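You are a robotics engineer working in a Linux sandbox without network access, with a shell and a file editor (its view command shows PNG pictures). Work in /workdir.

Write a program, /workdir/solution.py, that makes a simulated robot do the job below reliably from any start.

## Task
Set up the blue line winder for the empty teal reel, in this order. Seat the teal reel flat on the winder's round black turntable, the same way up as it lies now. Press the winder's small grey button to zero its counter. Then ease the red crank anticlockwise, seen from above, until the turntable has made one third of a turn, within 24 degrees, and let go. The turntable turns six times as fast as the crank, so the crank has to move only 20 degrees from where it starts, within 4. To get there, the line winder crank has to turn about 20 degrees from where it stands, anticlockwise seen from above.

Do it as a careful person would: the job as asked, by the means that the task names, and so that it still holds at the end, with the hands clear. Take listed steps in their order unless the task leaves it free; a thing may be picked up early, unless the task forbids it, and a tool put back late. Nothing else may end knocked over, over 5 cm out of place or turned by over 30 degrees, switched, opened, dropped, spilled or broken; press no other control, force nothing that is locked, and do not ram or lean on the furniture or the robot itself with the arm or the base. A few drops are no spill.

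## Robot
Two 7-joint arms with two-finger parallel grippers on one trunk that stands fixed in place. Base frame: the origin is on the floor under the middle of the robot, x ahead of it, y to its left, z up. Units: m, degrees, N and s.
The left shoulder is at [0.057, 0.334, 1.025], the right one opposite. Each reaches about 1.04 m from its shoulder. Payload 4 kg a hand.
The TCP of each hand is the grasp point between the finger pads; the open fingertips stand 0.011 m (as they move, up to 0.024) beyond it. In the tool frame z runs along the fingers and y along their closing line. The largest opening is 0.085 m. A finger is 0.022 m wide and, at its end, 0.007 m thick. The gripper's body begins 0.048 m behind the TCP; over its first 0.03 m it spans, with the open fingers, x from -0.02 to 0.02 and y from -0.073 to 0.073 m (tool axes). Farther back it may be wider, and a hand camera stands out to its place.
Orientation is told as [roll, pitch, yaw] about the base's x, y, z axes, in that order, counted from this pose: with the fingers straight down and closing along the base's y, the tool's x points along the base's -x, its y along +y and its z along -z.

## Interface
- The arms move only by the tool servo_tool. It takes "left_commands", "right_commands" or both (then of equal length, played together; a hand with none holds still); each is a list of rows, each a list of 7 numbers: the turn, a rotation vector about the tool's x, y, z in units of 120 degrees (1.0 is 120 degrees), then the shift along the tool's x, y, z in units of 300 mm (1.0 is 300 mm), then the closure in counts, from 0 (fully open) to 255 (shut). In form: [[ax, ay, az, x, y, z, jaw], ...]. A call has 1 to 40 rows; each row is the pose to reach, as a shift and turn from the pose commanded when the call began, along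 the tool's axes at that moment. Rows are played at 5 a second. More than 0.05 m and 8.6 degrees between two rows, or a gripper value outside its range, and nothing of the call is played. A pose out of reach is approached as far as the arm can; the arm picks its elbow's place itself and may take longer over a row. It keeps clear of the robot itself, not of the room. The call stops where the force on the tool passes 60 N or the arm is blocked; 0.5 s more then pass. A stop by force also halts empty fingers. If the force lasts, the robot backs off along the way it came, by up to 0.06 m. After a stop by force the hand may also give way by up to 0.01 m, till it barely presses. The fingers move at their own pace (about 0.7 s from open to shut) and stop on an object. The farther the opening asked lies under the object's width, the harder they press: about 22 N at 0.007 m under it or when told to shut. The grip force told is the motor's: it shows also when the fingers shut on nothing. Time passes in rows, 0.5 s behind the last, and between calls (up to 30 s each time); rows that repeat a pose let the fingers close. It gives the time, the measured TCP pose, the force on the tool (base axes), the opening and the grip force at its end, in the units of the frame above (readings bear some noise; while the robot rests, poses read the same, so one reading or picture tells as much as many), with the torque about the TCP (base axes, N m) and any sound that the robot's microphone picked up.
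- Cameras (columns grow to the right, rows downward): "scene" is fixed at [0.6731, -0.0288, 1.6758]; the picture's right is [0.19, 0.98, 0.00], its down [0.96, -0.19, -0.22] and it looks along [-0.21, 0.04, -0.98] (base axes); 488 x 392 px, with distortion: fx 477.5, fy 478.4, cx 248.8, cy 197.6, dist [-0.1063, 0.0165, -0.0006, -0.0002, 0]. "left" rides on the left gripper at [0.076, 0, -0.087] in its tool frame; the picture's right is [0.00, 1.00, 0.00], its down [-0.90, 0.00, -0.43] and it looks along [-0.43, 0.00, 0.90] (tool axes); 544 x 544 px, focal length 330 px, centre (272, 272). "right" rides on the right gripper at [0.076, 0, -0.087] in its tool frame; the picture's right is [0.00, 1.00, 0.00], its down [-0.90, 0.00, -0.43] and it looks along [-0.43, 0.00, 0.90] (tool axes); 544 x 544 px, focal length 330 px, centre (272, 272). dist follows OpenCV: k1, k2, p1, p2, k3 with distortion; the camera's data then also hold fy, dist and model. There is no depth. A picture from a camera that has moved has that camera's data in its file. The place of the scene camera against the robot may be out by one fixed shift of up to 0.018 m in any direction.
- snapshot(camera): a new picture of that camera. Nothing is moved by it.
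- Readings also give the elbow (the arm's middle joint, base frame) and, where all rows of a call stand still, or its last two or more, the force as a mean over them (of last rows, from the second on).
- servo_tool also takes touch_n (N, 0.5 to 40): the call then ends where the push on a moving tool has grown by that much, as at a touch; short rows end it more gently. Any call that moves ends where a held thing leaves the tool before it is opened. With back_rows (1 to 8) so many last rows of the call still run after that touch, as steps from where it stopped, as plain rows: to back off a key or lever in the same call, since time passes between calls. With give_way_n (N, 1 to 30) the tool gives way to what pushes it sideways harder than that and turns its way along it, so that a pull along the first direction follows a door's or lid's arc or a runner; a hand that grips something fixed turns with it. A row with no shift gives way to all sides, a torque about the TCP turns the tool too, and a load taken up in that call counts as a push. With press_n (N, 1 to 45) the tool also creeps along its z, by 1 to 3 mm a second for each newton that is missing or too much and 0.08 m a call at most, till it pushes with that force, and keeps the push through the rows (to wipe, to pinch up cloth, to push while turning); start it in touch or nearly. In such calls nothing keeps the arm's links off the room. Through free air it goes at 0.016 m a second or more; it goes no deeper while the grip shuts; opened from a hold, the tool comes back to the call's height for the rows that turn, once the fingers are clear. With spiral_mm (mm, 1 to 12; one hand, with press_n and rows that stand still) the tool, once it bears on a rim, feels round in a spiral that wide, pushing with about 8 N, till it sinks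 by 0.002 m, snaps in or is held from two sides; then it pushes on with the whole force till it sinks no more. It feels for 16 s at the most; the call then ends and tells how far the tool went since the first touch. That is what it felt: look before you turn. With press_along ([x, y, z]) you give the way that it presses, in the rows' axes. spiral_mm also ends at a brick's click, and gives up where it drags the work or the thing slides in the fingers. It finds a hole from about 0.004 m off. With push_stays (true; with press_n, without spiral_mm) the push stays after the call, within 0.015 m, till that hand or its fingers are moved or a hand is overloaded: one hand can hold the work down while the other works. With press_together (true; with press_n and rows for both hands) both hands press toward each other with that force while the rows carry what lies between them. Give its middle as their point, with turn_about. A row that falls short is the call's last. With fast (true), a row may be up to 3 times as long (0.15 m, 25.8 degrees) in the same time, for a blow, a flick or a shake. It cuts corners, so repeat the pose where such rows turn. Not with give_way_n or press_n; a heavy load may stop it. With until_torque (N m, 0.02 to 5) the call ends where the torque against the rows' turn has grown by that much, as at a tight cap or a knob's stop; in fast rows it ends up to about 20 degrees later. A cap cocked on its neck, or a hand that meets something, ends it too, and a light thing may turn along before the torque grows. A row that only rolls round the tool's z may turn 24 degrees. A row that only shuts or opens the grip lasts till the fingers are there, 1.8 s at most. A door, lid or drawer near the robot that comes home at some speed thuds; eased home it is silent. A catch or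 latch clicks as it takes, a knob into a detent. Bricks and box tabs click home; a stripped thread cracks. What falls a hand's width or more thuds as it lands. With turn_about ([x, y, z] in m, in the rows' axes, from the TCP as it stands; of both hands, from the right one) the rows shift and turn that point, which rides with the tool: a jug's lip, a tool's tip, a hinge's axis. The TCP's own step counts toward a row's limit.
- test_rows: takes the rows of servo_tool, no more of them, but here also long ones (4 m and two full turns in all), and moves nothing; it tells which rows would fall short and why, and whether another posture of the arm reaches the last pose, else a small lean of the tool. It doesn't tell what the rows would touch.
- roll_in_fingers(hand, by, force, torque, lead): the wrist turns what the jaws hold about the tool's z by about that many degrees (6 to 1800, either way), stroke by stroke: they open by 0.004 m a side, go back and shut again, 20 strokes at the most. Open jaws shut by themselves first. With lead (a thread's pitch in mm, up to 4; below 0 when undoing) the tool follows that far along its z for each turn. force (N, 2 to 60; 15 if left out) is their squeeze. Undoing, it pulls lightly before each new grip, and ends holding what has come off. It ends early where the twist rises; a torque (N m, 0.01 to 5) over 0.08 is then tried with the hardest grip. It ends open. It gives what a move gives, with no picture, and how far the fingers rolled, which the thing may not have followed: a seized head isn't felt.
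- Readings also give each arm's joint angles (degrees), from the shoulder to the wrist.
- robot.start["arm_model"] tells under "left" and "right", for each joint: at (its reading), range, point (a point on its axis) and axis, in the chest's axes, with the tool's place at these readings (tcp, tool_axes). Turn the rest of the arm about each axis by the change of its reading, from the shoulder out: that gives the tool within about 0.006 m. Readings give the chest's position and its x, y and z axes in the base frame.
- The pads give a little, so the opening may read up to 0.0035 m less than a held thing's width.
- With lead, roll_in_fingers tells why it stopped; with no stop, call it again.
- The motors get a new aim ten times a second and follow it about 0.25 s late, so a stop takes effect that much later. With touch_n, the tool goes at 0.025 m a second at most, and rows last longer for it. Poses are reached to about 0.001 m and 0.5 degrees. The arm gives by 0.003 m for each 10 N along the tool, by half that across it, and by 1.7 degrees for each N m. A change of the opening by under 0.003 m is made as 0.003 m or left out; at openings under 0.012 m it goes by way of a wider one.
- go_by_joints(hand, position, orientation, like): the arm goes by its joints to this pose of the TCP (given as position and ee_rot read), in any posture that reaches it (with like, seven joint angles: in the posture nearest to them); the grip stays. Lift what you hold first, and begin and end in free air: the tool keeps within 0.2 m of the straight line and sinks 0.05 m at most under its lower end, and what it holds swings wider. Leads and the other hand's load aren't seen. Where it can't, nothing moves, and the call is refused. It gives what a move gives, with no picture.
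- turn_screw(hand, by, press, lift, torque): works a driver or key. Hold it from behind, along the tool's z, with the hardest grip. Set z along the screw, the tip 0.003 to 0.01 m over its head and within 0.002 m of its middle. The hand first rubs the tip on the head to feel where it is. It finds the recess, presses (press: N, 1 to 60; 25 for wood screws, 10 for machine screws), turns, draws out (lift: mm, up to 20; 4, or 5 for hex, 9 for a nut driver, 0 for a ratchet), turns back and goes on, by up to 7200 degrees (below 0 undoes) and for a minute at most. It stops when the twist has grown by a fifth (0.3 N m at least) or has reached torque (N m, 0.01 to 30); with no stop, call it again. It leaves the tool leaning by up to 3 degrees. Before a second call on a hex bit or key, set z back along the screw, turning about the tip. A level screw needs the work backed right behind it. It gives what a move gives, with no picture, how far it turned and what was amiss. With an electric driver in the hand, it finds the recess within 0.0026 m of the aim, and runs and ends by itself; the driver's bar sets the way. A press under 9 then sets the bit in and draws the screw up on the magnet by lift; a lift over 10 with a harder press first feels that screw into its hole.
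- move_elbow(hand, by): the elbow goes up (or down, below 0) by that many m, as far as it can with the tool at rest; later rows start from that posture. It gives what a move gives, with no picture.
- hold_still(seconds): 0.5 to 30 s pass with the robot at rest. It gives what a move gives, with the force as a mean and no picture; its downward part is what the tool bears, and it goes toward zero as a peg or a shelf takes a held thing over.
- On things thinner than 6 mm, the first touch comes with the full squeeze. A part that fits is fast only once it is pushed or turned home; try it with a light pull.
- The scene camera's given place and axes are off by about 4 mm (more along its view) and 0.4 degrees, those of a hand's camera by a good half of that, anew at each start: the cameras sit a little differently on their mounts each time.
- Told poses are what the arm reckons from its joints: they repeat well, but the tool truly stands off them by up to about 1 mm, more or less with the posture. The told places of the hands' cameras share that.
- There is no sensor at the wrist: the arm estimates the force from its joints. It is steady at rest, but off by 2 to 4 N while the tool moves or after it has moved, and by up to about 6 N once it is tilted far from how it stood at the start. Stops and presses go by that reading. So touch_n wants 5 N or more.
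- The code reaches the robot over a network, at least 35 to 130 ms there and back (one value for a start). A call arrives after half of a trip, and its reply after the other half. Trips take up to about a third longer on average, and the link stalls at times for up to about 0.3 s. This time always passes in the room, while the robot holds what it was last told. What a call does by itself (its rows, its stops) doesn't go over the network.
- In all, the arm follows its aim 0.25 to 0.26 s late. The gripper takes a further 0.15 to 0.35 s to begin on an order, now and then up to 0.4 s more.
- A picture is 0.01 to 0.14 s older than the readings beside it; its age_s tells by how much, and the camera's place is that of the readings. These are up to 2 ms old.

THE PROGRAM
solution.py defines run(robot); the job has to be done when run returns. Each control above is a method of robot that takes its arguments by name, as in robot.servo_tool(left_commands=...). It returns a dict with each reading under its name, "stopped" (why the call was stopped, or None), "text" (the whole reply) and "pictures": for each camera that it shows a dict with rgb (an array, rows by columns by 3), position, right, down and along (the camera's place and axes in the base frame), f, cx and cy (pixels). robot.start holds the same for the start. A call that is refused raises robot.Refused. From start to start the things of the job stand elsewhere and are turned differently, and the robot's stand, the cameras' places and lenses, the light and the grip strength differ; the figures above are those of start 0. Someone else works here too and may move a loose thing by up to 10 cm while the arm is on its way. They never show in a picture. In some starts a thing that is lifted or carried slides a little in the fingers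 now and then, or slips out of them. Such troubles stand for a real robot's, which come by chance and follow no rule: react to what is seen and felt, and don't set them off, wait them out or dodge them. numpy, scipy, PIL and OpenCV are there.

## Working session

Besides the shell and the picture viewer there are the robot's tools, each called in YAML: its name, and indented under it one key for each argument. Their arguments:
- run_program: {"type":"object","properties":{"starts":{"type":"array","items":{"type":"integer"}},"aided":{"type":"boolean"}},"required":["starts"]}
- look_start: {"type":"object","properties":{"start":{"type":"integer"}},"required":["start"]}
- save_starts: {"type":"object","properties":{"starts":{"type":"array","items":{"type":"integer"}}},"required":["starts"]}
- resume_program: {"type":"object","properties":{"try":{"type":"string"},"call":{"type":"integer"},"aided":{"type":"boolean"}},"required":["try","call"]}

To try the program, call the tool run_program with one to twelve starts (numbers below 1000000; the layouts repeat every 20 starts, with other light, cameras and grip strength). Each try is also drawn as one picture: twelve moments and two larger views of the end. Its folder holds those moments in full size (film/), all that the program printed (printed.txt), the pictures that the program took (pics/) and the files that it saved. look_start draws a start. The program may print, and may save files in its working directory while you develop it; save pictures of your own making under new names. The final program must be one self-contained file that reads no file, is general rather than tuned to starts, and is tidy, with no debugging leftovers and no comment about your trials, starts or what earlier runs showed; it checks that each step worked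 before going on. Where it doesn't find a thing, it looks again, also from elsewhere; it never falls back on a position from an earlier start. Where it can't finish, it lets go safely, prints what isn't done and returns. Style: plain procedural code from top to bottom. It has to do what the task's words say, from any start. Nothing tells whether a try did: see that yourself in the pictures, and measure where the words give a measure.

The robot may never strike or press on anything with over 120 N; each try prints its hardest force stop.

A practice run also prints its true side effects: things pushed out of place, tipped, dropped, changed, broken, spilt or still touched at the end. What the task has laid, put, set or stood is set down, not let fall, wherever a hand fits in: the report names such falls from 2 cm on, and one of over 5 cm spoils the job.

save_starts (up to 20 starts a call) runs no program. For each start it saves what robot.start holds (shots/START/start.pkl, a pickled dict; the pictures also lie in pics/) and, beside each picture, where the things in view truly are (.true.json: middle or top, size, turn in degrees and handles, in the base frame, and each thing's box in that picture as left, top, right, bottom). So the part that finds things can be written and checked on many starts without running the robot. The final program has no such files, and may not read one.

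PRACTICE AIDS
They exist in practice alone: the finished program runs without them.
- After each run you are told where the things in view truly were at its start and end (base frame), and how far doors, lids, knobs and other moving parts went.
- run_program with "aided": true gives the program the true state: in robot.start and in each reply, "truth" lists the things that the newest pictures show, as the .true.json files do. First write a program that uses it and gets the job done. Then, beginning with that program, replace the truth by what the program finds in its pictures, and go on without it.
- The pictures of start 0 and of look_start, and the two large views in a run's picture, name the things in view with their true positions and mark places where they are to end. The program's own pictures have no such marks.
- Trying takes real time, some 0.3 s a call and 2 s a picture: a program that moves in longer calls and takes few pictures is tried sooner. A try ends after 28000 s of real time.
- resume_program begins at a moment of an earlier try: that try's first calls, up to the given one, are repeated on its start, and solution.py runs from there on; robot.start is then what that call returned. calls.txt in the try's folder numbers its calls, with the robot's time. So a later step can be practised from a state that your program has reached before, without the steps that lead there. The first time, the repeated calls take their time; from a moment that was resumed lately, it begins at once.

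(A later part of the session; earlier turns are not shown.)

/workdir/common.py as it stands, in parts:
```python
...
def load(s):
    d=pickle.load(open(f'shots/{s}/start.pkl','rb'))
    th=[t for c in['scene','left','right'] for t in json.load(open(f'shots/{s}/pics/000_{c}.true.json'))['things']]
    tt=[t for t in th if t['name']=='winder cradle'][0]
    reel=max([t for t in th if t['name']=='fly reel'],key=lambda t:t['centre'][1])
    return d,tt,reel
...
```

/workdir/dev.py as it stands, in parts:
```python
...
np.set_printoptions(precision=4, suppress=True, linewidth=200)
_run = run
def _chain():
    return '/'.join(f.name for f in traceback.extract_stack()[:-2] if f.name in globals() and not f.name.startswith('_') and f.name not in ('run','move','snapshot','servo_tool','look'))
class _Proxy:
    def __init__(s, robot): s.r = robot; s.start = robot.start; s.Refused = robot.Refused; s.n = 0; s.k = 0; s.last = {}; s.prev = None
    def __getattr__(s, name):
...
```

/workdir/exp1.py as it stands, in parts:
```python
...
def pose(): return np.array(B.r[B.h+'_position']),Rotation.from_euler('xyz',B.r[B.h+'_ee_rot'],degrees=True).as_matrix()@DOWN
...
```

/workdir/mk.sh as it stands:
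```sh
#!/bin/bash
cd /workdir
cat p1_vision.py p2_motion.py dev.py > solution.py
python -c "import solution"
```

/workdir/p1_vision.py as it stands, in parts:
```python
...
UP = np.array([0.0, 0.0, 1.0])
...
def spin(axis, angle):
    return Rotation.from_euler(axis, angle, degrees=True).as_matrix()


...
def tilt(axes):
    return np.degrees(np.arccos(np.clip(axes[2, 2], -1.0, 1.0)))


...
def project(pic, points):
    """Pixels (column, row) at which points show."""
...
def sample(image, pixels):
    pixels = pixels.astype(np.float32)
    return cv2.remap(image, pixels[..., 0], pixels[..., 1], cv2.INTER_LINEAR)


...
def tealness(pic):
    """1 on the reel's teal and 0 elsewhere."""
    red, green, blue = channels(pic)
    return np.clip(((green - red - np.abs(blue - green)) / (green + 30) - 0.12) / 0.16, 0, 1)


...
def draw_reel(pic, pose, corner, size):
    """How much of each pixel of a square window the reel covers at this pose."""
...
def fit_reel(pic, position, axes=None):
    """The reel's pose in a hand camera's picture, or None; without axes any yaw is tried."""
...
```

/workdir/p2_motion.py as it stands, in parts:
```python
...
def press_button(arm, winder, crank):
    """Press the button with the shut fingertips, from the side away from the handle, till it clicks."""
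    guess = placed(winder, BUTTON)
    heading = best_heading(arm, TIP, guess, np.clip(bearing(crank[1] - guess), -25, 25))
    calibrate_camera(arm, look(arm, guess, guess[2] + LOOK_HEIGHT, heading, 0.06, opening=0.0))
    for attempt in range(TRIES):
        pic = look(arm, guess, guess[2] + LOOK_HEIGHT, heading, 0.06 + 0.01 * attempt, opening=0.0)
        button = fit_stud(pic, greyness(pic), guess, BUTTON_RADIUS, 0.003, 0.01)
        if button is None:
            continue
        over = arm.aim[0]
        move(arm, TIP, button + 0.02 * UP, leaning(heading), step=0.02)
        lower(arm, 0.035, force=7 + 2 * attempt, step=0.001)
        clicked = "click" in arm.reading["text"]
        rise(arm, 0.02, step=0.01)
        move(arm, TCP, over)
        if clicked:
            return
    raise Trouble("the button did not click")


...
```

View /workdir/runs/009_start1/film.png

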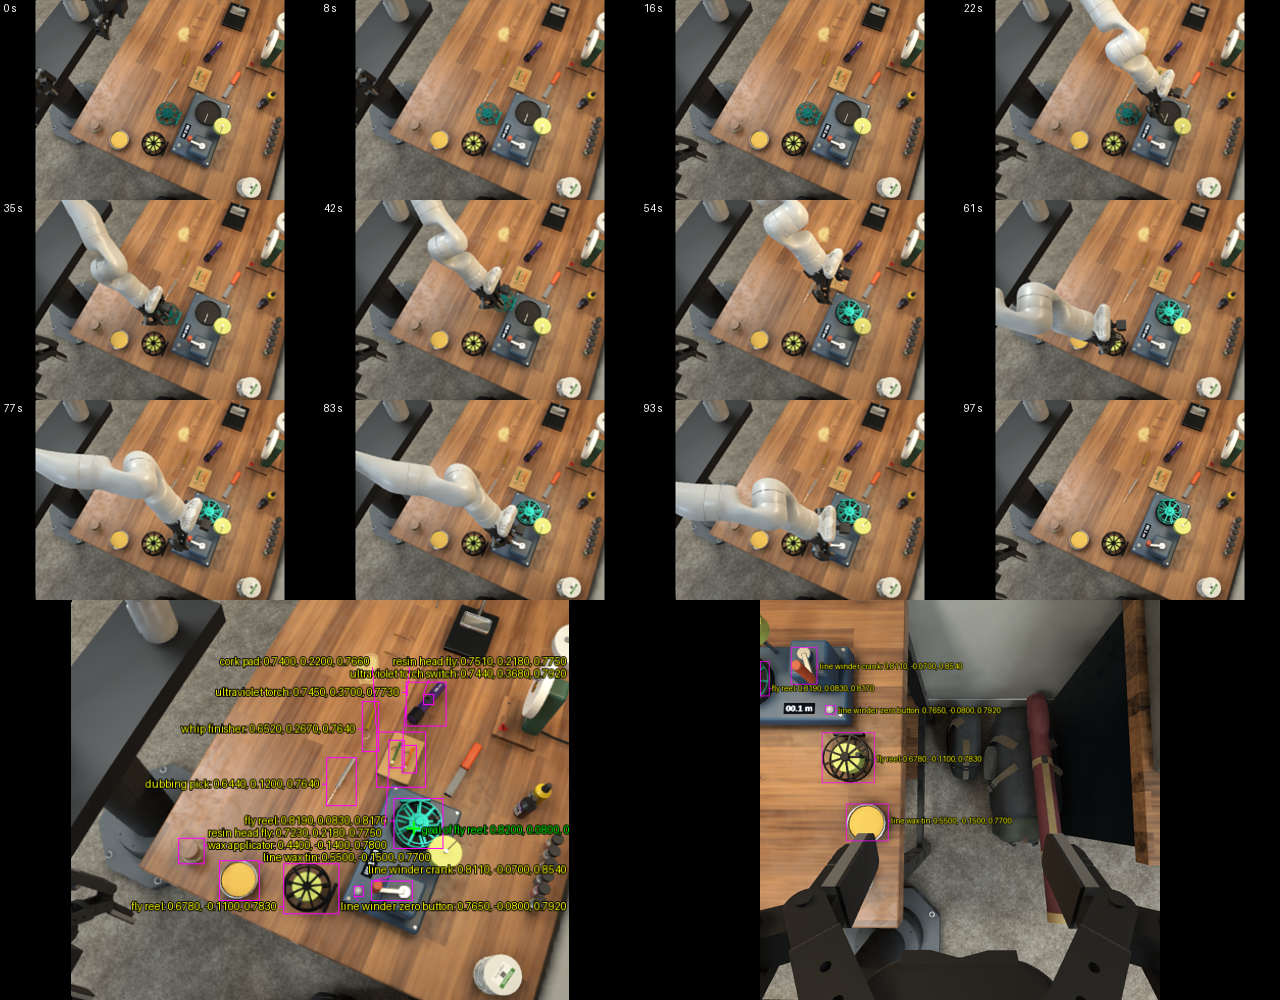

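```bash
cd /workdir && sed -i 's/force=7 + 2 \* attempt/force=10/' p2_motion.py && ./mk.sh && cat > sm.py <<'E'
import sys,glob,re
for run in sys.argv[1:]:
  for d in sorted(glob.glob(f'runs/{run}*')):
    print('=====',d)
    for l in open(d+'/printed.txt'):
        l=l.rstrip()
        if l.startswith('#'):
            if 'PIC' in l: print(' '.join(l.split()[:3]),l.split()[-1].split('/')[-2:])
            elif 'stopped' in l or 'heard' in l or len(l.split('] ')[-1])>5 and not l.endswith(']'): print('   ',re.sub(r' q\[.*?\]','',l)[:230])
        elif 'spot_reel' not in l: print(l[:160])
E
```

```text
(no output)
```

run_program:
  starts: [0,2,3,4,5,6]
  aided: true

```text
start 0: the program ran to its end; ended at 192 s after 128 calls; force stops 0; side effects: none; picture: runs/010_start0/film.png
truly, at the start (base frame, m): fly reel middle [0.595, 0.045, 0.783], turned -91.0 degrees; winder cradle top [0.72, 0.13, 0.794], turned -90.0 degrees; line winder zero button middle [0.665, -0.03, 0.792], slid to -0.0 (shut 0.0, open 0.003); line winder crank middle [0.709, -0.01, 0.854], turned to 0.0 degrees (shut 0.0, open 360.0); line wax tin middle [0.45, -0.1, 0.77], turned -90.0 degrees; wax applicator middle [0.34, -0.09, 0.78], turned -90.0 degrees; dubbing pick middle [0.544, 0.17, 0.764], turned -95.0 degrees; whip finisher middle [0.553, 0.317, 0.764], turned -86.0 degrees; fly reel middle [0.578, -0.06, 0.783], turned -90.0 degrees; resin head fly middle [0.624, 0.268, 0.775], turned -90.0 degrees; resin head fly middle [0.652, 0.268, 0.775], turned -90.0 degrees; cork pad middle [0.64, 0.27, 0.766], turned -90.0 degrees; bead head hook middle [0.532, 0.465, 0.762], turned -180.0 degrees; ultraviolet torch switch middle [0.645, 0.418, 0.792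], turned to -18.0 degrees (shut -18.0, open 18.0)
truly, at the end (base frame, m): fly reel middle [0.719, 0.132, 0.817], turned 30.0 degrees; winder cradle top [0.72, 0.13, 0.794], turned 30.0 degrees; line winder zero button middle [0.665, -0.03, 0.792], slid to -0.0 (shut 0.0, open 0.003); line winder crank middle [0.711, -0.021, 0.854], turned to 20.1 degrees (shut 0.0, open 360.0); whip finisher middle [0.553, 0.317, 0.764], turned -86.0 degrees; ultraviolet torch switch middle [0.645, 0.418, 0.792], turned to -18.0 degrees (shut -18.0, open 18.0); resin head fly middle [0.624, 0.268, 0.775], turned -90.0 degrees; resin head fly middle [0.652, 0.268, 0.775], turned -90.0 degrees; cork pad middle [0.64, 0.27, 0.766], turned -90.0 degrees; ultraviolet torch middle [0.645, 0.42, 0.773], turned -15.0 degrees; bead head hook middle [0.532, 0.465, 0.762], turned -180.0 degrees; dubbing pick middle [0.544, 0.17, 0.764], turned -95.0 degrees; hook hone middle [0.77, 0.3, 0.768], turned -10.0 degrees; line winder cradle middle [0.72, 0.13, 0.794], turned to 120.5 degrees (shut 0.0, open 360.0); line wax tin middle [0.45, -0.1, 0.77], turned -90.0 degrees; line winder supply spool middle [0.78, 0.08, 0.854], turned to 160.7 degrees (shut 0.0, open 360.0)
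truly, parts that move: line winder zero button slides from 0 (shut) to 3 (open) mm: -0 at the start, -0 to 2.6 on the way, -0 at the end; line winder crank turns from 0 (shut) to 360 (open) degrees: 0 at the start, -0.5 to 20.1 on the way, 20.1 at the end; ultraviolet torch switch turns from -18 (shut) to 18 (open) degrees: -18 at the start, -18 to -18 on the way, -18 at the end; drying wheel clip disc turns from 0 (shut) to 360 (open) degrees: -0 at the start, -0 to -0 on the way, -0 at the end; line winder cradle turns from 0 (shut) to 360 (open) degrees: 0 at the start, -2.9 to 120.5 on the way, 120.5 at the end; line winder supply spool turns from 0 (shut) to 360 (open) degrees: 0 at the start, -3.9 to 160.7 on the way, 160.7 at the end
9, -155.0] F[0.5, 3.0, -2.3] w0.0 q[20, 27, -10, 101, 16, 23, -15]
#115 t=170.9 turn_crank/find_crank right [0.6893, -0.0099, 0.9386] [-0.3, 29.8, 179.8] F[-0.1, 1.1, -1.3] w0.0852 q[38, 43, 8, 71, 16, 42, -43]
#116 PIC p45 right turn_crank/find_crank
      fit_crank [ 0.7406 -0.0108  0.8431] [ 0.6898 -0.0109  0.8871] angle 0.10 [0.9  0.82]
#117 t=172.6 turn_crank right [0.6821, -0.01, 0.922] [-0.2, 29.8, -179.7] F[1.2, 1.4, -2.2] w0.0404 q[38, 43, 8, 74, 16, 39, -44]
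#118 t=174.9 turn_crank/lower right [0.6821, -0.0097, 0.8813] [-0.2, 29.7, -179.7] F[0.5, 0.3, 0.4] w0.0404 q[39, 46, 10, 77, 16, 34, -46]
#119 t=176.7 turn_crank/set_fingers right [0.6821, -0.0101, 0.8815] [-0.2, 29.7, -179.8] F[-0.4, -1.1, 0.5] w0.016 q[39, 46, 10, 77, 16, 34, -46]
#120 t=181.7 turn_crank/swing_crank right [0.6852, -0.029, 0.8815] [-0.2, 29.7, -159.9] F[-2.3, 3.2, -2.7] w0.016 q[23, 43, -6, 83, 18, 26, -21]
#121 PIC p46 right turn_crank
        TRUE fly reel [0.719, 0.133, 0.817] 21.0 0
        TRUE line winder crank [0.71, -0.02, 0.854] 18.5
        TRUE line winder cradle [0.72, 0.13, 0.794] 110.9
      fit_crank [ 0.7411 -0.0102  0.8431] [ 0.6931 -0.0262  0.8871] angle 18.43 [0.9  0.63]
#122 t=183.1 turn_crank/swing_crank right [0.6859, -0.0302, 0.8812] [-0.1, 29.6, -158.4] F[-3.7, 3.1, -3.1] w0.016 q[22, 43, -8, 83, 18, 26, -19]
#123 PIC p47 right turn_crank
        TRUE fly reel [0.719, 0.132, 0.817] 29.0 0
        TRUE line winder crank [0.711, -0.021, 0.854] 19.9
        TRUE line winder cradle [0.72, 0.13, 0.794] 119.5
      fit_crank [ 0.7412 -0.0102  0.8431] [ 0.6935 -0.0277  0.8871] angle 20.15 [0.9 0.7]
#124 t=185.0 turn_crank/let_go/set_fingers right [0.6868, -0.0304, 0.8817] [-0.2, 30.0, -158.5] F[0.0, 1.7, -3.4] w0.0336 q[22, 43, -8, 83, 18, 25, -19]
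#125 t=186.7 turn_crank/let_go/rise right [0.6865, -0.0299, 0.942] [-0.2, 30.0, -158.5] F[-0.2, 0.1, -2.6] w0.0336 q[21, 39, -10, 79, 16, 34, -16]
#126 t=188.4 turn_crank/find_crank right [0.692, -0.0259, 0.9389] [-0.3, 30.0, -159.8] F[-1.1, -1.2, -1.3] w0.0852 q[22, 40, -9, 77, 16, 34, -18]
#127 PIC p48 right turn_crank/find_crank
        TRUE fly reel [0.719, 0.132, 0.817] 30.0 0
        TRUE line winder crank [0.711, -0.021, 0.854] 20.1
        TRUE line winder cradle [0.72, 0.13, 0.794] 120.5
      fit_crank [ 0.7411 -0.0104  0.8431] [ 0.6932 -0.0278  0.8871] angle 19.88 [0.9  0.97]
#128 t=191.9 go_home right [0.5399, -0.3302, 1.1187] [-0.5, 30.1, -179.9] F[0.0, 1.7, -2.5] w0.0852 q[-5, 2, -5, 98, -1, 49, 1]

start 2: the program ran to its end; ended at 225 s after 152 calls; force stops 0; side effects: none; picture: runs/010_start2/film.png
truly, at the start (base frame, m): fly reel middle [0.628, 0.02, 0.783], turned -90.0 degrees; winder cradle top [0.77, 0.08, 0.794], turned -90.0 degrees; line winder zero button middle [0.715, -0.08, 0.792], slid to -0.0 (shut 0.0, open 0.003); line winder crank middle [0.759, -0.06, 0.854], turned to 0.0 degrees (shut 0.0, open 360.0); line wax tin middle [0.5, -0.15, 0.77], turned -90.0 degrees; wax applicator middle [0.39, -0.14, 0.78], turned -90.0 degrees; fly reel middle [0.628, -0.11, 0.783], turned -90.0 degrees; dubbing pick middle [0.594, 0.12, 0.764], turned -95.0 degrees; whip finisher middle [0.603, 0.267, 0.764], turned -86.0 degrees; resin head fly middle [0.674, 0.218, 0.775], turned -90.0 degrees
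truly, at the end (base frame, m): fly reel middle [0.769, 0.081, 0.817], turned 34.0 degrees; winder cradle top [0.77, 0.08, 0.794], turned 33.0 degrees; line winder zero button middle [0.715, -0.08, 0.792], slid to -0.0 (shut 0.0, open 0.003); line winder crank middle [0.761, -0.071, 0.854], turned to 20.5 degrees (shut 0.0, open 360.0); whip finisher middle [0.603, 0.267, 0.764], turned -86.0 degrees; ultraviolet torch switch middle [0.695, 0.368, 0.792], turned to -18.0 degrees (shut -18.0, open 18.0); bead head hook middle [0.582, 0.415, 0.762], turned -180.0 degrees; ultraviolet torch middle [0.695, 0.37, 0.773], turned -15.0 degrees; resin head fly middle [0.674, 0.218, 0.775], turned -90.0 degrees; resin head fly middle [0.702, 0.218, 0.775], turned -90.0 degrees; line wax tin middle [0.5, -0.15, 0.77], turned -90.0 degrees; cork pad middle [0.69, 0.22, 0.766], turned -90.0 degrees; dubbing pick middle [0.594, 0.12, 0.764], turned -95.0 degrees; wax applicator middle [0.39, -0.14, 0.78], turned -90.0 degrees; fly reel middle [0.628, -0.11, 0.783], turned -90.0 degrees
truly, parts that move: line winder zero button slides from 0 (shut) to 3 (open) mm: -0 at the start, -0 to 2.6 on the way, -0 at the end; line winder crank turns from 0 (shut) to 360 (open) degrees: 0 at the start, 0 to 21.3 on the way, 20.5 at the end; ultraviolet torch switch turns from -18 (shut) to 18 (open) degrees: -18 at the start, -18 to -18 on the way, -18 at the end; line winder supply spool turns from 0 (shut) to 360 (open) degrees: 0 at the start, 0 to 170.2 on the way, 164.1 at the end; line winder cradle turns from 0 (shut) to 360 (open) degrees: 0 at the start, 0 to 127.6 on the way, 123.1 at the end
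 -2.0] w0.0 q[10, 48, -17, 84, 28, 20, -17]
#138 t=202.4 press_button right [0.6382, -0.1138, 0.9365] [0.1, 30.0, -155.1] F[1.4, 2.8, -1.9] w0.0 q[4, 32, -23, 96, 24, 26, -14]
#139 t=204.4 turn_crank/find_crank right [0.7413, -0.0595, 0.9361] [0.2, 29.9, 179.3] F[2.8, 2.7, -1.7] w0.0848 q[25, 46, -4, 66, 24, 44, -42]
#140 PIC p53 right turn_crank/find_crank
      fit_crank [ 0.7893 -0.0608  0.8404] [ 0.7383 -0.0618  0.8844] angle 1.13 [0.88 1.  ]
#141 t=206.0 turn_crank right [0.7319, -0.0629, 0.9188] [0.3, 29.8, -178.7] F[1.4, 1.7, -2.0] w0.0403 q[25, 45, -4, 70, 25, 40, -42]
#142 t=208.3 turn_crank/lower right [0.7326, -0.0634, 0.8783] [0.4, 29.8, -178.7] F[0.4, 2.0, -1.9] w0.0403 q[26, 48, -2, 73, 26, 35, -44]
#143 t=210.1 turn_crank/set_fingers right [0.7323, -0.0621, 0.8795] [0.2, 29.8, -178.8] F[0.3, 4.0, -0.4] w0.0158 q[26, 48, -2, 73, 26, 35, -44]
#144 t=215.1 turn_crank/swing_crank right [0.7361, -0.0809, 0.8794] [0.0, 30.0, -159.8] F[1.0, 3.9, 0.8] w0.0158 q[11, 47, -18, 77, 26, 29, -19]
#145 PIC p54 right turn_crank
        TRUE fly reel [0.769, 0.081, 0.817] 39.0 0
        TRUE line winder crank [0.761, -0.071, 0.854] 21.3
        TRUE line winder cradle [0.77, 0.08, 0.794] 127.6
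      fit_crank [ 0.7899 -0.0606  0.8404] [ 0.7424 -0.079   0.8844] angle 21.21 [0.88 0.77]
#146 t=216.3 turn_crank/swing_crank right [0.7358, -0.0801, 0.8794] [0.0, 30.1, -160.7] F[1.9, 3.7, -0.8] w0.0158 q[11, 47, -18, 77, 28, 29, -22]
#147 PIC p55 right turn_crank
        TRUE fly reel [0.769, 0.081, 0.817] 34.0 0
        TRUE line winder crank [0.761, -0.071, 0.854] 20.5
        TRUE line winder cradle [0.77, 0.08, 0.794] 122.8
      fit_crank [ 0.7899 -0.0605  0.8404] [ 0.7421 -0.0783  0.8844] angle 20.35 [0.82 0.78]
#148 t=218.2 turn_crank/let_go/set_fingers right [0.7356, -0.0806, 0.8789] [0.0, 30.1, -160.7] F[1.4, 2.3, -1.5] w0.0323 q[11, 47, -18, 77, 28, 29, -22]
#149 t=219.9 turn_crank/let_go/rise right [0.7352, -0.0801, 0.939] [0.0, 30.1, -160.7] F[2.0, 2.6, -2.5] w0.0323 q[10, 44, -21, 73, 26, 37, -18]
#150 t=221.6 turn_crank/find_crank right [0.7439, -0.0762, 0.936] [0.0, 29.8, -159.8] F[1.8, 2.5, -2.2] w0.0851 q[9, 45, -22, 70, 25, 39, -17]
#151 PIC p56 right turn_crank/find_crank
        TRUE line winder cradle [0.77, 0.08, 0.794] 123.1
      fit_crank [ 0.7895 -0.0611  0.8404] [ 0.7419 -0.0787  0.8844] angle 20.31 [0.87 1.  ]
#152 t=225.1 go_home right [0.5397, -0.3301, 1.1202] [0.2, 30.1, -179.8] F[1.2, 1.8, -1.3] w0.0851 q[-20, 3, -21, 98, 2, 49, -1]

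start 3: the program ran to its end; ended at 162 s after 111 calls; force stops 0; side effects: none; picture: runs/010_start3/film.png
truly, at the start (base frame, m): fly reel middle [0.628, 0.07, 0.783], turned -90.0 degrees; winder cradle top [0.77, 0.13, 0.794], turned -90.0 degrees; line winder zero button middle [0.715, -0.03, 0.792], slid to -0.0 (shut 0.0, open 0.003); line winder crank middle [0.759, -0.01, 0.854], turned to 0.0 degrees (shut 0.0, open 360.0); wax applicator middle [0.39, -0.09, 0.78], turned -90.0 degrees; dubbing pick middle [0.594, 0.17, 0.764], turned -95.0 degrees; line wax tin middle [0.5, -0.1, 0.77], turned -90.0 degrees; resin head fly middle [0.674, 0.268, 0.775], turned -90.0 degrees; whip finisher middle [0.603, 0.317, 0.764], turned -86.0 degrees; fly reel middle [0.628, -0.06, 0.783], turned -90.0 degrees; resin head fly middle [0.702, 0.268, 0.775], turned -90.0 degrees; cork pad middle [0.69, 0.27, 0.766], turned -90.0 degrees; line winder cradle middle [0.77, 0.13, 0.794], turned to 0.0 degrees (shut 0.0, open 360.0)
truly, at the end (base frame, m): fly reel middle [0.772, 0.129, 0.817], turned -91.0 degrees; winder cradle top [0.77, 0.13, 0.794], turned -90.0 degrees; line winder zero button middle [0.715, -0.03, 0.792], slid to -0.0 (shut 0.0, open 0.003); line winder crank middle [0.759, -0.01, 0.854], turned to 0.1 degrees (shut 0.0, open 360.0); whip finisher middle [0.603, 0.317, 0.764], turned -86.0 degrees; ultraviolet torch switch middle [0.695, 0.418, 0.792], turned to -18.0 degrees (shut -18.0, open 18.0); resin head fly middle [0.674, 0.268, 0.775], turned -90.0 degrees; bead head hook middle [0.582, 0.465, 0.762], turned -180.0 degrees; dubbing pick middle [0.594, 0.17, 0.764], turned -95.0 degrees; resin head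 fly middle [0.702, 0.268, 0.775], turned -90.0 degrees; cork pad middle [0.69, 0.27, 0.766], turned -90.0 degrees; ultraviolet torch middle [0.695, 0.42, 0.773], turned -15.0 degrees; bead head hook middle [0.582, 0.525, 0.762], turned -180.0 degrees; line wax tin middle [0.5, -0.1, 0.77], turned -90.0 degrees; bead head hook middle [0.582, 0.585, 0.762], turned -180.0 degrees; wax applicator middle [0.39, -0.09, 0.78], turned -90.0 degrees
truly, parts that move: line winder zero button slides from 0 (shut) to 3 (open) mm: -0 at the start, -0 to -0 on the way, -0 at the end; line winder crank turns from 0 (shut) to 360 (open) degrees: 0 at the start, -0.6 to 0.1 on the way, 0.1 at the end; line winder cradle turns from 0 (shut) to 360 (open) degrees: 0 at the start, -3.7 to 0.6 on the way, 0.4 at the end; ultraviolet torch switch turns from -18 (shut) to 18 (open) degrees: -18 at the start, -18 to -18 on the way, -18 at the end; drying wheel clip disc turns from 0 (shut) to 360 (open) degrees: -0 at the start, -0 to -0 on the way, -0 at the end; line winder supply spool turns from 0 (shut) to 360 (open) degrees: 0 at the start, -4.9 to 0.8 on the way, 0.6 at the end
, 179.9] F[-1.8, 1.7, -2.0] w0.0088 q[13, 53, -19, 67, 39, 41, -46]
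#99 PIC p38 left seat_reel/put_reel/carry_reel/held_reel
        TRUE fly reel [0.773, 0.13, 0.831] -91.0 1
        TRUE line winder cradle [0.77, 0.13, 0.794] 0.3
      fit_reel [0.77   0.1312 0.8072] yaw -91.1 tilt 0.8 [0.95 0.96]
#100 t=145.3 seat_reel/put_reel/carry_reel left [0.7645, 0.0991, 0.8657] [-0.5, 28.1, 179.5] F[-1.1, -0.2, -2.9] w0.0088 q[14, 53, -18, 66, 39, 41, -47]
#101 PIC p39 left seat_reel/put_reel/carry_reel/held_reel
        TRUE fly reel [0.773, 0.13, 0.831] -91.0 0
      fit_reel [0.7698 0.1317 0.8073] yaw -91.1 tilt 0.2 [0.95 0.96]
#102 t=148.2 seat_reel/put_reel/lower left [0.7643, 0.0982, 0.852] [-0.5, 28.0, 179.5] F[-4.9, 0.5, 1.6] w0.0088 q[14, 54, -17, 67, 40, 40, -48] stopped in row 11 (left hand): the force on the tool changed by as much as was asked; the commanded pose now l
#103 PIC p40 left seat_reel/put_reel/held_reel
        TRUE fly reel [0.772, 0.129, 0.818] -91.0 0
        TRUE line winder cradle [0.77, 0.13, 0.794] 0.5
      fit_reel [0.7693 0.1312 0.7935] yaw -91.1 tilt 0.7 [0.94 0.97]
#104 t=150.2 seat_reel/let_go/set_fingers left [0.7643, 0.0982, 0.8521] [-0.5, 28.0, 179.5] F[-3.7, 1.5, 1.2] w0.0253 q[14, 54, -17, 67, 40, 40, -48]
#105 t=151.9 seat_reel/let_go/rise left [0.7638, 0.0986, 0.9122] [-0.5, 28.0, 179.5] F[-1.3, -1.1, -0.7] w0.0253 q[14, 50, -20, 64, 37, 47, -43]
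#106 t=153.5 seat_reel/find_reel left [0.6961, 0.1305, 0.9399] [0.0, 30.1, 179.7] F[0.1, -0.4, 0.3] w0.0853 q[12, 38, -18, 83, 38, 38, -49]
#107 PIC p41 left seat_reel/find_reel
        TRUE fly reel [0.772, 0.129, 0.817] -91.0 0
      spot_reel [0.785  0.132  0.7763] [0.74]
      spot_reel [0.794  0.132  0.7593] [0.76]
      fit_reel None [0.67 0.78]
      spot_reel [0.779  0.132  0.7933] [0.71]
      fit_reel [0.768  0.1308 0.7971] yaw -91.4 tilt 2.4 [0.93 0.98]
Not done: seating the reel, zeroing the counter, turning the crank; the reel would not go into the turntable.
#108 t=155.7 let_go/rise left [0.696, 0.1304, 1.0] [0.0, 30.1, 179.7] F[-1.3, -1.6, -0.9] w0.0853 q[9, 35, -22, 78, 35, 46, -44]
#109 t=158.5 go_home left [0.5393, 0.3301, 1.1202] [-0.2, 30.1, 179.8] F[0.3, 0.8, 0.4] w0.0853 q[-27, 3, -29, 98, 3, 49, -2]
#110 t=160.2 let_go/rise right [0.5392, -0.3304, 1.1805] [-0.1, 30.0, -179.8] F[-0.1, 0.2, 1.3] w0.0853 q[-4, 2, -4, 88, 0, 61, 1]
#111 t=161.6 go_home right [0.5393, -0.3298, 1.1196] [-0.1, 29.9, -179.8] F[-0.7, -0.4, 1.9] w0.0853 q[-4, 2, -4, 98, 0, 50, 1]

start 4: the program ran to its end; ended at 193 s after 131 calls; force stops 0; side effects: none; picture: runs/010_start4/film.png
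truly, at the start (base frame, m): fly reel middle [0.678, 0.07, 0.783], turned -90.0 degrees; winder cradle top [0.82, 0.13, 0.794], turned -90.0 degrees; line winder zero button middle [0.765, -0.03, 0.792], slid to -0.0 (shut 0.0, open 0.003); line winder crank middle [0.809, -0.01, 0.854], turned to 0.0 degrees (shut 0.0, open 360.0); wax applicator middle [0.44, -0.09, 0.78], turned -90.0 degrees; line wax tin middle [0.55, -0.1, 0.77], turned -90.0 degrees; dubbing pick middle [0.644, 0.17, 0.764], turned -95.0 degrees; whip finisher middle [0.653, 0.317, 0.764], turned -86.0 degrees; resin head fly middle [0.724, 0.268, 0.775], turned -90.0 degrees; fly reel middle [0.678, -0.06, 0.783], turned -90.0 degrees; cork pad middle [0.74, 0.27, 0.766], turned -90.0 degrees; resin head fly middle [0.752, 0.268, 0.775], turned -90.0 degrees
truly, at the end (base frame, m): fly reel middle [0.823, 0.131, 0.817], turned -82.0 degrees; winder cradle top [0.82, 0.13, 0.794], turned -82.0 degrees; line winder zero button middle [0.765, -0.03, 0.792], slid to -0.0 (shut 0.0, open 0.003); line winder crank middle [0.809, -0.011, 0.854], turned to 1.3 degrees (shut 0.0, open 360.0); whip finisher middle [0.653, 0.317, 0.764], turned -86.0 degrees; bead head hook middle [0.632, 0.465, 0.762], turned -180.0 degrees; resin head fly middle [0.724, 0.268, 0.775], turned -90.0 degrees; dubbing pick middle [0.644, 0.17, 0.764], turned -95.0 degrees; ultraviolet torch switch middle [0.745, 0.418, 0.792], turned to -18.0 degrees (shut -18.0, open 18.0); resin head fly middle [0.752, 0.268, 0.775], turned -90.0 degrees; cork pad middle [0.74, 0.27, 0.766], turned -90.0 degrees; ultraviolet torch middle [0.745, 0.42, 0.773], turned -15.0 degrees; bead head hook middle [0.632, 0.525, 0.762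], turned -180.0 degrees; line wax tin middle [0.55, -0.1, 0.77], turned -90.0 degrees; wax applicator middle [0.44, -0.09, 0.78], turned -90.0 degrees
truly, parts that move: line winder zero button slides from 0 (shut) to 3 (open) mm: -0 at the start, -0 to -0 on the way, -0 at the end; line winder crank turns from 0 (shut) to 360 (open) degrees: 0 at the start, 0 to 1.4 on the way, 1.3 at the end; ultraviolet torch switch turns from -18 (shut) to 18 (open) degrees: -18 at the start, -18 to -18 on the way, -18 at the end; line winder supply spool turns from 0 (shut) to 360 (open) degrees: 0 at the start, -0.2 to 11.5 on the way, 10.6 at the end; line winder cradle turns from 0 (shut) to 360 (open) degrees: 0 at the start, -0.1 to 8.6 on the way, 7.9 at the end
-38]
#119 PIC p46 left seat_reel/put_reel/carry_reel/held_reel
        TRUE fly reel [0.823, 0.13, 0.831] -82.0 1
        TRUE line winder cradle [0.82, 0.13, 0.794] 8.6
      fit_reel [0.8206 0.13   0.8043] yaw -81.4 tilt 0.6 [0.95 0.98]
#120 t=175.5 seat_reel/put_reel/carry_reel left [0.8215, 0.0992, 0.8649] [0.2, 28.6, -179.3] F[2.2, 1.9, -2.5] w0.0088 q[15, 60, -16, 51, 32, 47, -38]
#121 PIC p47 left seat_reel/put_reel/carry_reel/held_reel
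        TRUE fly reel [0.824, 0.13, 0.831] -82.0 1
      fit_reel [0.8217 0.1304 0.8044] yaw -81.4 tilt 0.1 [0.95 0.98]
#122 t=179.0 seat_reel/put_reel/lower left [0.822, 0.0993, 0.8511] [0.1, 28.7, -179.4] F[0.4, 2.8, -0.4] w0.0088 q[15, 61, -15, 51, 33, 45, -39] stopped in row 13 (left hand): the force on the tool changed by as much as was asked; the commanded pose now l
#123 PIC p48 left seat_reel/put_reel/held_reel
        TRUE fly reel [0.824, 0.13, 0.817] -82.0 0
      fit_reel [0.8216 0.1306 0.7906] yaw -81.4 tilt 0.8 [0.94 0.98]
#124 t=181.2 seat_reel/let_go/set_fingers left [0.8209, 0.0994, 0.851] [0.1, 28.7, -179.4] F[1.4, 2.3, -1.6] w0.026 q[15, 61, -15, 52, 33, 45, -39]
#125 t=183.0 seat_reel/let_go/rise left [0.8206, 0.0992, 0.9106] [0.1, 28.7, -179.4] F[1.8, 2.7, -2.5] w0.026 q[15, 57, -16, 48, 31, 52, -35]
#126 t=184.6 seat_reel/find_reel left [0.7483, 0.1293, 0.9368] [-0.1, 30.1, -179.3] F[3.0, 0.1, -1.5] w0.0851 q[13, 44, -14, 72, 32, 41, -42]
#127 PIC p49 left seat_reel/find_reel
        TRUE fly reel [0.823, 0.131, 0.817] -82.0 0
        TRUE line winder crank [0.809, -0.011, 0.854] 1.3
        TRUE line winder cradle [0.82, 0.13, 0.794] 7.9
      spot_reel [0.836  0.132  0.7735] [0.72]
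      spot_reel [0.842  0.135  0.7565] [0.74]
      fit_reel None [0.66 0.76]
      spot_reel [0.83   0.132  0.7905] [0.69]
      fit_reel [0.8191 0.1311 0.7939] yaw -81.6 tilt 2.5 [0.93 0.96]
Not done: seating the reel, zeroing the counter, turning the crank; the reel would not go into the turntable.
#128 t=186.9 let_go/rise left [0.7479, 0.129, 0.9967] [-0.1, 30.1, -179.3] F[2.7, 0.6, -1.4] w0.0851 q[13, 41, -16, 66, 29, 50, -38]
#129 t=189.9 go_home left [0.5406, 0.3299, 1.1197] [-0.1, 30.0, -179.8] F[2.2, 2.9, 0.2] w0.0851 q[-23, 3, -24, 98, 3, 49, -2]
#130 t=191.7 let_go/rise right [0.5395, -0.3293, 1.1808] [0.2, 30.1, -179.9] F[-2.5, 0.7, 0.9] w0.0851 q[-20, 2, -20, 88, 1, 60, -1]
#131 t=193.1 go_home right [0.5403, -0.3299, 1.1201] [0.2, 30.0, -179.9] F[-1.3, -0.7, -0.5] w0.0851 q[-19, 3, -20, 98, 2, 49, -1]

start 5: the program ran to its end; ended at 200 s after 137 calls; force stops 0; side effects: none; picture: runs/010_start5/film.png
truly, at the start (base frame, m): fly reel middle [0.578, 0.07, 0.783], turned -90.0 degrees; winder cradle top [0.72, 0.13, 0.794], turned -90.0 degrees; line winder zero button middle [0.665, -0.03, 0.792], slid to -0.0 (shut 0.0, open 0.003); line winder crank middle [0.709, -0.01, 0.854], turned to 0.0 degrees (shut 0.0, open 360.0); wax applicator middle [0.34, -0.09, 0.78], turned -90.0 degrees; line wax tin middle [0.45, -0.1, 0.77], turned -90.0 degrees; dubbing pick middle [0.544, 0.17, 0.764], turned -95.0 degrees; fly reel middle [0.578, -0.06, 0.783], turned -90.0 degrees; resin head fly middle [0.624, 0.268, 0.775], turned -90.0 degrees; whip finisher middle [0.553, 0.317, 0.764], turned -86.0 degrees; resin head fly middle [0.652, 0.268, 0.775], turned -90.0 degrees; cork pad middle [0.64, 0.27, 0.766], turned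 -90.0 degrees; line winder cradle middle [0.72, 0.13, 0.794], turned to 0.0 degrees (shut 0.0, open 360.0); line winder supply spool middle [0.78, 0.08, 0.854], turned to 0.0 degrees (shut 0.0, open 360.0)
truly, at the end (base frame, m): fly reel middle [0.723, 0.131, 0.817], turned -87.0 degrees; winder cradle top [0.72, 0.13, 0.794], turned -87.0 degrees; line winder zero button middle [0.665, -0.03, 0.792], slid to -0.0 (shut 0.0, open 0.003); line winder crank middle [0.709, -0.01, 0.854], turned to 0.4 degrees (shut 0.0, open 360.0); ultraviolet torch switch middle [0.645, 0.418, 0.792], turned to -18.0 degrees (shut -18.0, open 18.0); whip finisher middle [0.553, 0.317, 0.764], turned -86.0 degrees; resin head fly middle [0.624, 0.268, 0.775], turned -90.0 degrees; resin head fly middle [0.652, 0.268, 0.775], turned -90.0 degrees; cork pad middle [0.64, 0.27, 0.766], turned -90.0 degrees; ultraviolet torch middle [0.645, 0.42, 0.773], turned -15.0 degrees; dubbing pick middle [0.544, 0.17, 0.764], turned -95.0 degrees; drying wheel clip disc middle [0.844, 0.46, 0.895], turned to -0.0 degrees (shut 0.0, open 360.0); rotary vise cam lever middle [0.69, 0.661, 0.925], turned to 70.0 degrees (shut 0.0, open 70.0); hook hone middle [0.77, 0.3, 0.768], turned -10.0 degrees; line winder cradle middle [0.72, 0.13, 0.794], turned to 2.6 degrees (shut 0.0, open 360.0); line wax tin middle [0.45, -0.1, 0.77], turned -90.0 degrees
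truly, parts that move: line winder zero button slides from 0 (shut) to 3 (open) mm: -0 at the start, -0 to -0 on the way, -0 at the end; line winder crank turns from 0 (shut) to 360 (open) degrees: 0 at the start, 0 to 0.6 on the way, 0.4 at the end; line winder cradle turns from 0 (shut) to 360 (open) degrees: 0 at the start, 0 to 3.7 on the way, 2.6 at the end; line winder supply spool turns from 0 (shut) to 360 (open) degrees: 0 at the start, 0 to 4.9 on the way, 3.5 at the end; ultraviolet torch switch turns from -18 (shut) to 18 (open) degrees: -18 at the start, -18 to -18 on the way, -18 at the end; drying wheel clip disc turns from 0 (shut) to 360 (open) degrees: -0 at the start, -0 to -0 on the way, -0 at the end; rotary vise cam lever turns from 0 (shut) to 70 (open) degrees: 70 at the start, 70 to 70 on the way, 70 at the end; rotary vise crank turns from 0 (shut) to 360 (open) degrees: 0 at the start, 0 to 0 on the way, 0 at the end
6.5 tilt 0.4 [0.94 0.98]
#124 t=182.1 seat_reel/put_reel/carry_reel left [0.7177, 0.1001, 0.8652] [0.8, 27.2, -179.5] F[0.5, -0.5, -1.9] w0.0087 q[23, 46, -1, 78, 20, 32, -39]
#125 PIC p49 left seat_reel/put_reel/carry_reel/held_reel
        TRUE fly reel [0.722, 0.13, 0.832] -87.0 1
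      fit_reel [0.72   0.1282 0.813 ] yaw -86.6 tilt 0.7 [0.95 0.98]
#126 t=183.4 seat_reel/put_reel/carry_reel left [0.7176, 0.1001, 0.8643] [0.0, 27.2, -179.8] F[-0.2, 0.1, -1.4] w0.0087 q[24, 46, 0, 78, 21, 32, -39]
#127 PIC p50 left seat_reel/put_reel/carry_reel/held_reel
        TRUE fly reel [0.722, 0.131, 0.831] -87.0 0
      fit_reel [0.7201 0.1287 0.812 ] yaw -86.5 tilt 0.2 [0.94 0.98]
#128 t=186.8 seat_reel/put_reel/lower left [0.7184, 0.1002, 0.8507] [-0.1, 27.3, -179.9] F[0.6, 1.2, 0.8] w0.0087 q[24, 48, 0, 78, 21, 31, -40] stopped in row 13 (left hand): the force on the tool changed by as much as was asked; the commanded pose now l
#129 PIC p51 left seat_reel/put_reel/held_reel
        TRUE fly reel [0.723, 0.131, 0.817] -87.0 0
        TRUE line winder cradle [0.72, 0.13, 0.794] 2.6
      fit_reel [0.7209 0.1291 0.7988] yaw -86.5 tilt 0.9 [0.94 0.98]
#130 t=188.8 seat_reel/let_go/set_fingers left [0.7184, 0.1002, 0.8508] [-0.1, 27.3, -179.9] F[0.7, 1.0, 0.5] w0.026 q[24, 48, 0, 78, 21, 31, -40]
#131 t=190.4 seat_reel/let_go/rise left [0.7182, 0.1007, 0.9103] [-0.1, 27.3, -179.9] F[-0.6, 0.4, -0.7] w0.026 q[23, 43, -2, 75, 19, 39, -37]
#132 t=191.9 seat_reel/find_reel left [0.6467, 0.1314, 0.9449] [0.2, 30.0, -179.7] F[0.4, 0.7, 0.3] w0.0851 q[26, 30, 2, 93, 22, 31, -41]
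#133 PIC p52 left seat_reel/find_reel
      spot_reel [0.737  0.132  0.7814] [0.74]
      spot_reel [0.743  0.135  0.7644] [0.77]
      fit_reel None [0.66 0.78]
      spot_reel [0.728  0.132  0.7984] [0.72]
      fit_reel [0.7193 0.1298 0.8022] yaw -86.8 tilt 3.0 [0.92 0.98]
Not done: seating the reel, zeroing the counter, turning the crank; the reel would not go into the turntable.
#134 t=194.2 let_go/rise left [0.6462, 0.1312, 1.005] [0.2, 30.0, -179.7] F[0.3, 1.3, -0.4] w0.0851 q[24, 27, -1, 88, 19, 40, -37]
#135 t=196.7 go_home left [0.5389, 0.3307, 1.1202] [0.2, 30.0, -179.6] F[1.0, 1.1, -0.2] w0.0851 q[-1, 2, 0, 98, 0, 50, 0]
#136 t=198.5 let_go/rise right [0.5399, -0.3299, 1.1798] [0.4, 29.9, -179.5] F[-0.8, 0.4, -1.4] w0.0851 q[-67, 12, -81, 86, 19, 63, -15]
#137 t=199.8 go_home right [0.5398, -0.3303, 1.1197] [0.4, 29.9, -179.5] F[-0.7, 1.4, 0.1] w0.0851 q[-66, 13, -79, 97, 22, 52, -18]

start 6: the program ran to its end; ended at 99 s after 54 calls; force stops 0; side effects: none; picture: runs/010_start6/film.png
truly, at the start (base frame, m): fly reel middle [0.678, 0.02, 0.783], turned -90.0 degrees; winder cradle top [0.82, 0.08, 0.794], turned -90.0 degrees; line winder zero button middle [0.765, -0.08, 0.792], slid to -0.0 (shut 0.0, open 0.003); line winder crank middle [0.809, -0.06, 0.854], turned to 0.0 degrees (shut 0.0, open 360.0); dubbing pick middle [0.644, 0.12, 0.764], turned -95.0 degrees; wax applicator middle [0.44, -0.14, 0.78], turned -90.0 degrees; whip finisher middle [0.652, 0.267, 0.764], turned -86.0 degrees; line wax tin middle [0.55, -0.15, 0.77], turned -90.0 degrees; resin head fly middle [0.723, 0.218, 0.775], turned -90.0 degrees; cork pad middle [0.74, 0.22, 0.766], turned -90.0 degrees; resin head fly middle [0.751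, 0.218, 0.775], turned -90.0 degrees
truly, at the end (base frame, m): fly reel middle [0.818, 0.083, 0.817], turned 31.0 degrees; winder cradle top [0.82, 0.08, 0.794], turned 30.0 degrees; line winder zero button middle [0.765, -0.08, 0.792], slid to -0.0 (shut 0.0, open 0.003); line winder crank middle [0.811, -0.071, 0.854], turned to 20.0 degrees (shut 0.0, open 360.0); whip finisher middle [0.652, 0.267, 0.764], turned -86.0 degrees; bead head hook middle [0.632, 0.415, 0.762], turned -180.0 degrees; ultraviolet torch switch middle [0.744, 0.368, 0.792], turned to -18.0 degrees (shut -18.0, open 18.0); bead head hook middle [0.632, 0.475, 0.762], turned -180.0 degrees; line wax tin middle [0.55, -0.15, 0.77], turned -90.0 degrees; wax applicator middle [0.44, -0.14, 0.78], turned -90.0 degrees; ultraviolet torch middle [0.745, 0.37, 0.773], turned -15.0 degrees; resin head fly middle [0.723, 0.218, 0.775], turned -90.0 degrees; dubbing pick middle [0.644, 0.12, 0.764], turned -95.0 degrees; bead head hook middle [0.632, 0.535, 0.762], turned -180.0 degrees; resin head fly middle [0.751, 0.218, 0.775], turned -90.0 degrees; cork pad middle [0.74, 0.22, 0.766], turned -90.0 degrees
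truly, parts that move: line winder zero button slides from 0 (shut) to 3 (open) mm: -0 at the start, -0 to 2.6 on the way, -0 at the end; line winder crank turns from 0 (shut) to 360 (open) degrees: 0 at the start, -0.2 to 20 on the way, 20 at the end; ultraviolet torch switch turns from -18 (shut) to 18 (open) degrees: -18 at the start, -18 to -18 on the way, -18 at the end; line winder supply spool turns from 0 (shut) to 360 (open) degrees: 0 at the start, -1.9 to 159.9 on the way, 159.9 at the end; line winder cradle turns from 0 (shut) to 360 (open) degrees: 0 at the start, -1.5 to 119.9 on the way, 119.9 at the end
3, 29.9, -155.4] F[1.5, 0.3, 0.0] w0.0 q[10, 53, -15, 72, 17, 27, -5]
#40 t=74.0 press_button/lower right [0.7616, -0.0829, 0.8177] [-0.3, 29.9, -155.4] F[0.5, -0.1, 3.7] w0.0 q[11, 55, -14, 73, 17, 24, -5] heard: click stopped in row 32 (right hand): the force on the tool changed by as much as was asked; the commanded pose now 
#41 t=75.4 press_button/rise right [0.7619, -0.0832, 0.8374] [-0.3, 29.9, -155.4] F[0.5, 1.3, -1.2] w0.0 q[10, 53, -15, 72, 17, 26, -5]
#42 t=77.1 press_button right [0.6905, -0.1117, 0.9413] [-0.3, 30.0, -155.4] F[1.1, 0.9, 0.1] w0.0 q[6, 37, -18, 85, 14, 31, -4]
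#43 t=79.1 turn_crank/find_crank right [0.7935, -0.0565, 0.9409] [0.2, 29.9, 179.8] F[0.1, 0.4, -0.2] w0.0851 q[26, 53, 1, 50, 15, 51, -32]
#44 PIC p17 right turn_crank/find_crank
      fit_crank [ 0.8379 -0.0604  0.8455] [ 0.7887 -0.06    0.8895] angle -0.51 [0.9 1. ]
#45 t=80.2 turn_crank right [0.7831, -0.0603, 0.9241] [0.2, 29.8, 179.8] F[1.2, 0.9, 0.5] w0.0403 q[26, 52, 1, 56, 16, 47, -34]
#46 t=82.5 turn_crank/lower right [0.7833, -0.0601, 0.8833] [0.2, 29.7, 179.8] F[-0.2, 0.2, 2.5] w0.0403 q[26, 54, 2, 58, 16, 42, -35]
#47 t=84.5 turn_crank/set_fingers right [0.7833, -0.0598, 0.884] [0.1, 30.1, 179.4] F[0.1, 0.5, 1.3] w0.0161 q[27, 54, 3, 59, 16, 41, -36]
#48 t=89.7 turn_crank/swing_crank right [0.7868, -0.0795, 0.884] [0.1, 30.2, -160.4] F[-0.2, 1.6, 1.4] w0.0161 q[13, 52, -12, 64, 16, 35, -9]
#49 PIC p18 right turn_crank
        TRUE fly reel [0.818, 0.083, 0.817] 30.0 0
        TRUE line winder crank [0.811, -0.071, 0.854] 20.0
        TRUE line winder cradle [0.82, 0.08, 0.794] 119.8
      fit_crank [ 0.8383 -0.0608  0.8455] [ 0.7922 -0.0773  0.8895] angle 19.74 [0.9  0.72]
#50 t=91.6 turn_crank/let_go/set_fingers right [0.7869, -0.0795, 0.884] [0.1, 30.0, -160.4] F[-0.3, 1.1, 0.8] w0.0333 q[13, 52, -12, 63, 16, 36, -9]
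#51 t=93.1 turn_crank/let_go/rise right [0.7861, -0.0795, 0.9444] [0.1, 30.0, -160.4] F[0.7, 0.1, 0.1] w0.0333 q[13, 49, -14, 59, 15, 44, -8]
#52 t=94.8 turn_crank/find_crank right [0.7953, -0.0726, 0.9412] [0.0, 30.0, -160.5] F[0.4, -0.8, 1.7] w0.0851 q[14, 51, -13, 56, 15, 45, -8]
#53 PIC p19 right turn_crank/find_crank
        TRUE fly reel [0.818, 0.083, 0.817] 31.0 0
        TRUE line winder cradle [0.82, 0.08, 0.794] 119.9
      fit_crank [ 0.8384 -0.061   0.8455] [ 0.7921 -0.0776  0.8895] angle 19.66 [0.92 1.  ]
#54 t=98.5 go_home right [0.5403, -0.3296, 1.1196] [-0.2, 30.1, -179.9] F[2.0, 0.3, -0.3] w0.0851 q[-10, 2, -10, 98, 0, 49, 0]
```

```bash
cd /workdir && python - <<'E'
s=open('dev.py').read()
s=s.replace("_run = run\n","_run = run\nimport builtins\n_f = open('log.txt', 'w')\ndef _p(*a): builtins.print(*a, file=_f, flush=True)\n").replace(" print("," _p(")
open('dev.py','w').write(s)
E
sed -i "s#d+'/printed.txt'#d+'/log.txt'#" sm.py
cat > ov.py <<'E'
from p1_vision import *
import pickle,sys
def L(a):
    r,n=a.split(':'); return pickle.load(open(f'runs/{r}/{n}.pkl','rb'))
def truth(d):
    t=max([t for t in d['truth'] if t['name']=='fly reel'],key=lambda t:t['centre'][1])
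    ax=spin('z',t['yaw'])
    return np.array([*t['centre'][:2],t['centre'][2]-0.023])-ax@[0,0.003,0],ax
if __name__=='__main__':
  ims=[]
  for a in sys.argv[1:]:
    d=L(a); p=d['pic']; T=truth(d); pose=fit_reel(p,*T) or T
    size=int(0.13*330/((T[0]-p['position'])@p['along'])); c=(np.round(project(p,T[0]+0.014*UP))-size//2).astype(int)
    w=c+np.dstack(np.meshgrid(np.arange(size),np.arange(size)))
    t=sample(tealness(p),w); dr=draw_reel(p,pose,c,size)
    rs=lambda im:cv2.resize(im,(500,500),interpolation=cv2.INTER_NEAREST)
    ims.append(np.vstack([rs(sample(p['rgb'],w)[:,:,::-1]),rs((np.dstack([t,dr,t])*255).astype(np.uint8))]))
    print(a,(pose[0]-T[0])*1000,tilt(pose[1]))
  cv2.imwrite('view/m.png',np.hstack(ims))
E
python ov.py 010_start3:p41 010_start5:p52 010_start5:p51 010_start5:p06
```

```text
010_start3:p41 [-1.08820732  1.67440893  3.1723593 ] 2.4308068720533638
010_start5:p52 [-0.63501361 -1.06640915  8.11045482] 2.8299159507940184
010_start5:p51 [ 0.93370938 -1.76692519  4.79321474] 0.9146312487596697
010_start5:p06 [1.02196417 1.70563318 3.36881503] 3.1945850695609215
```

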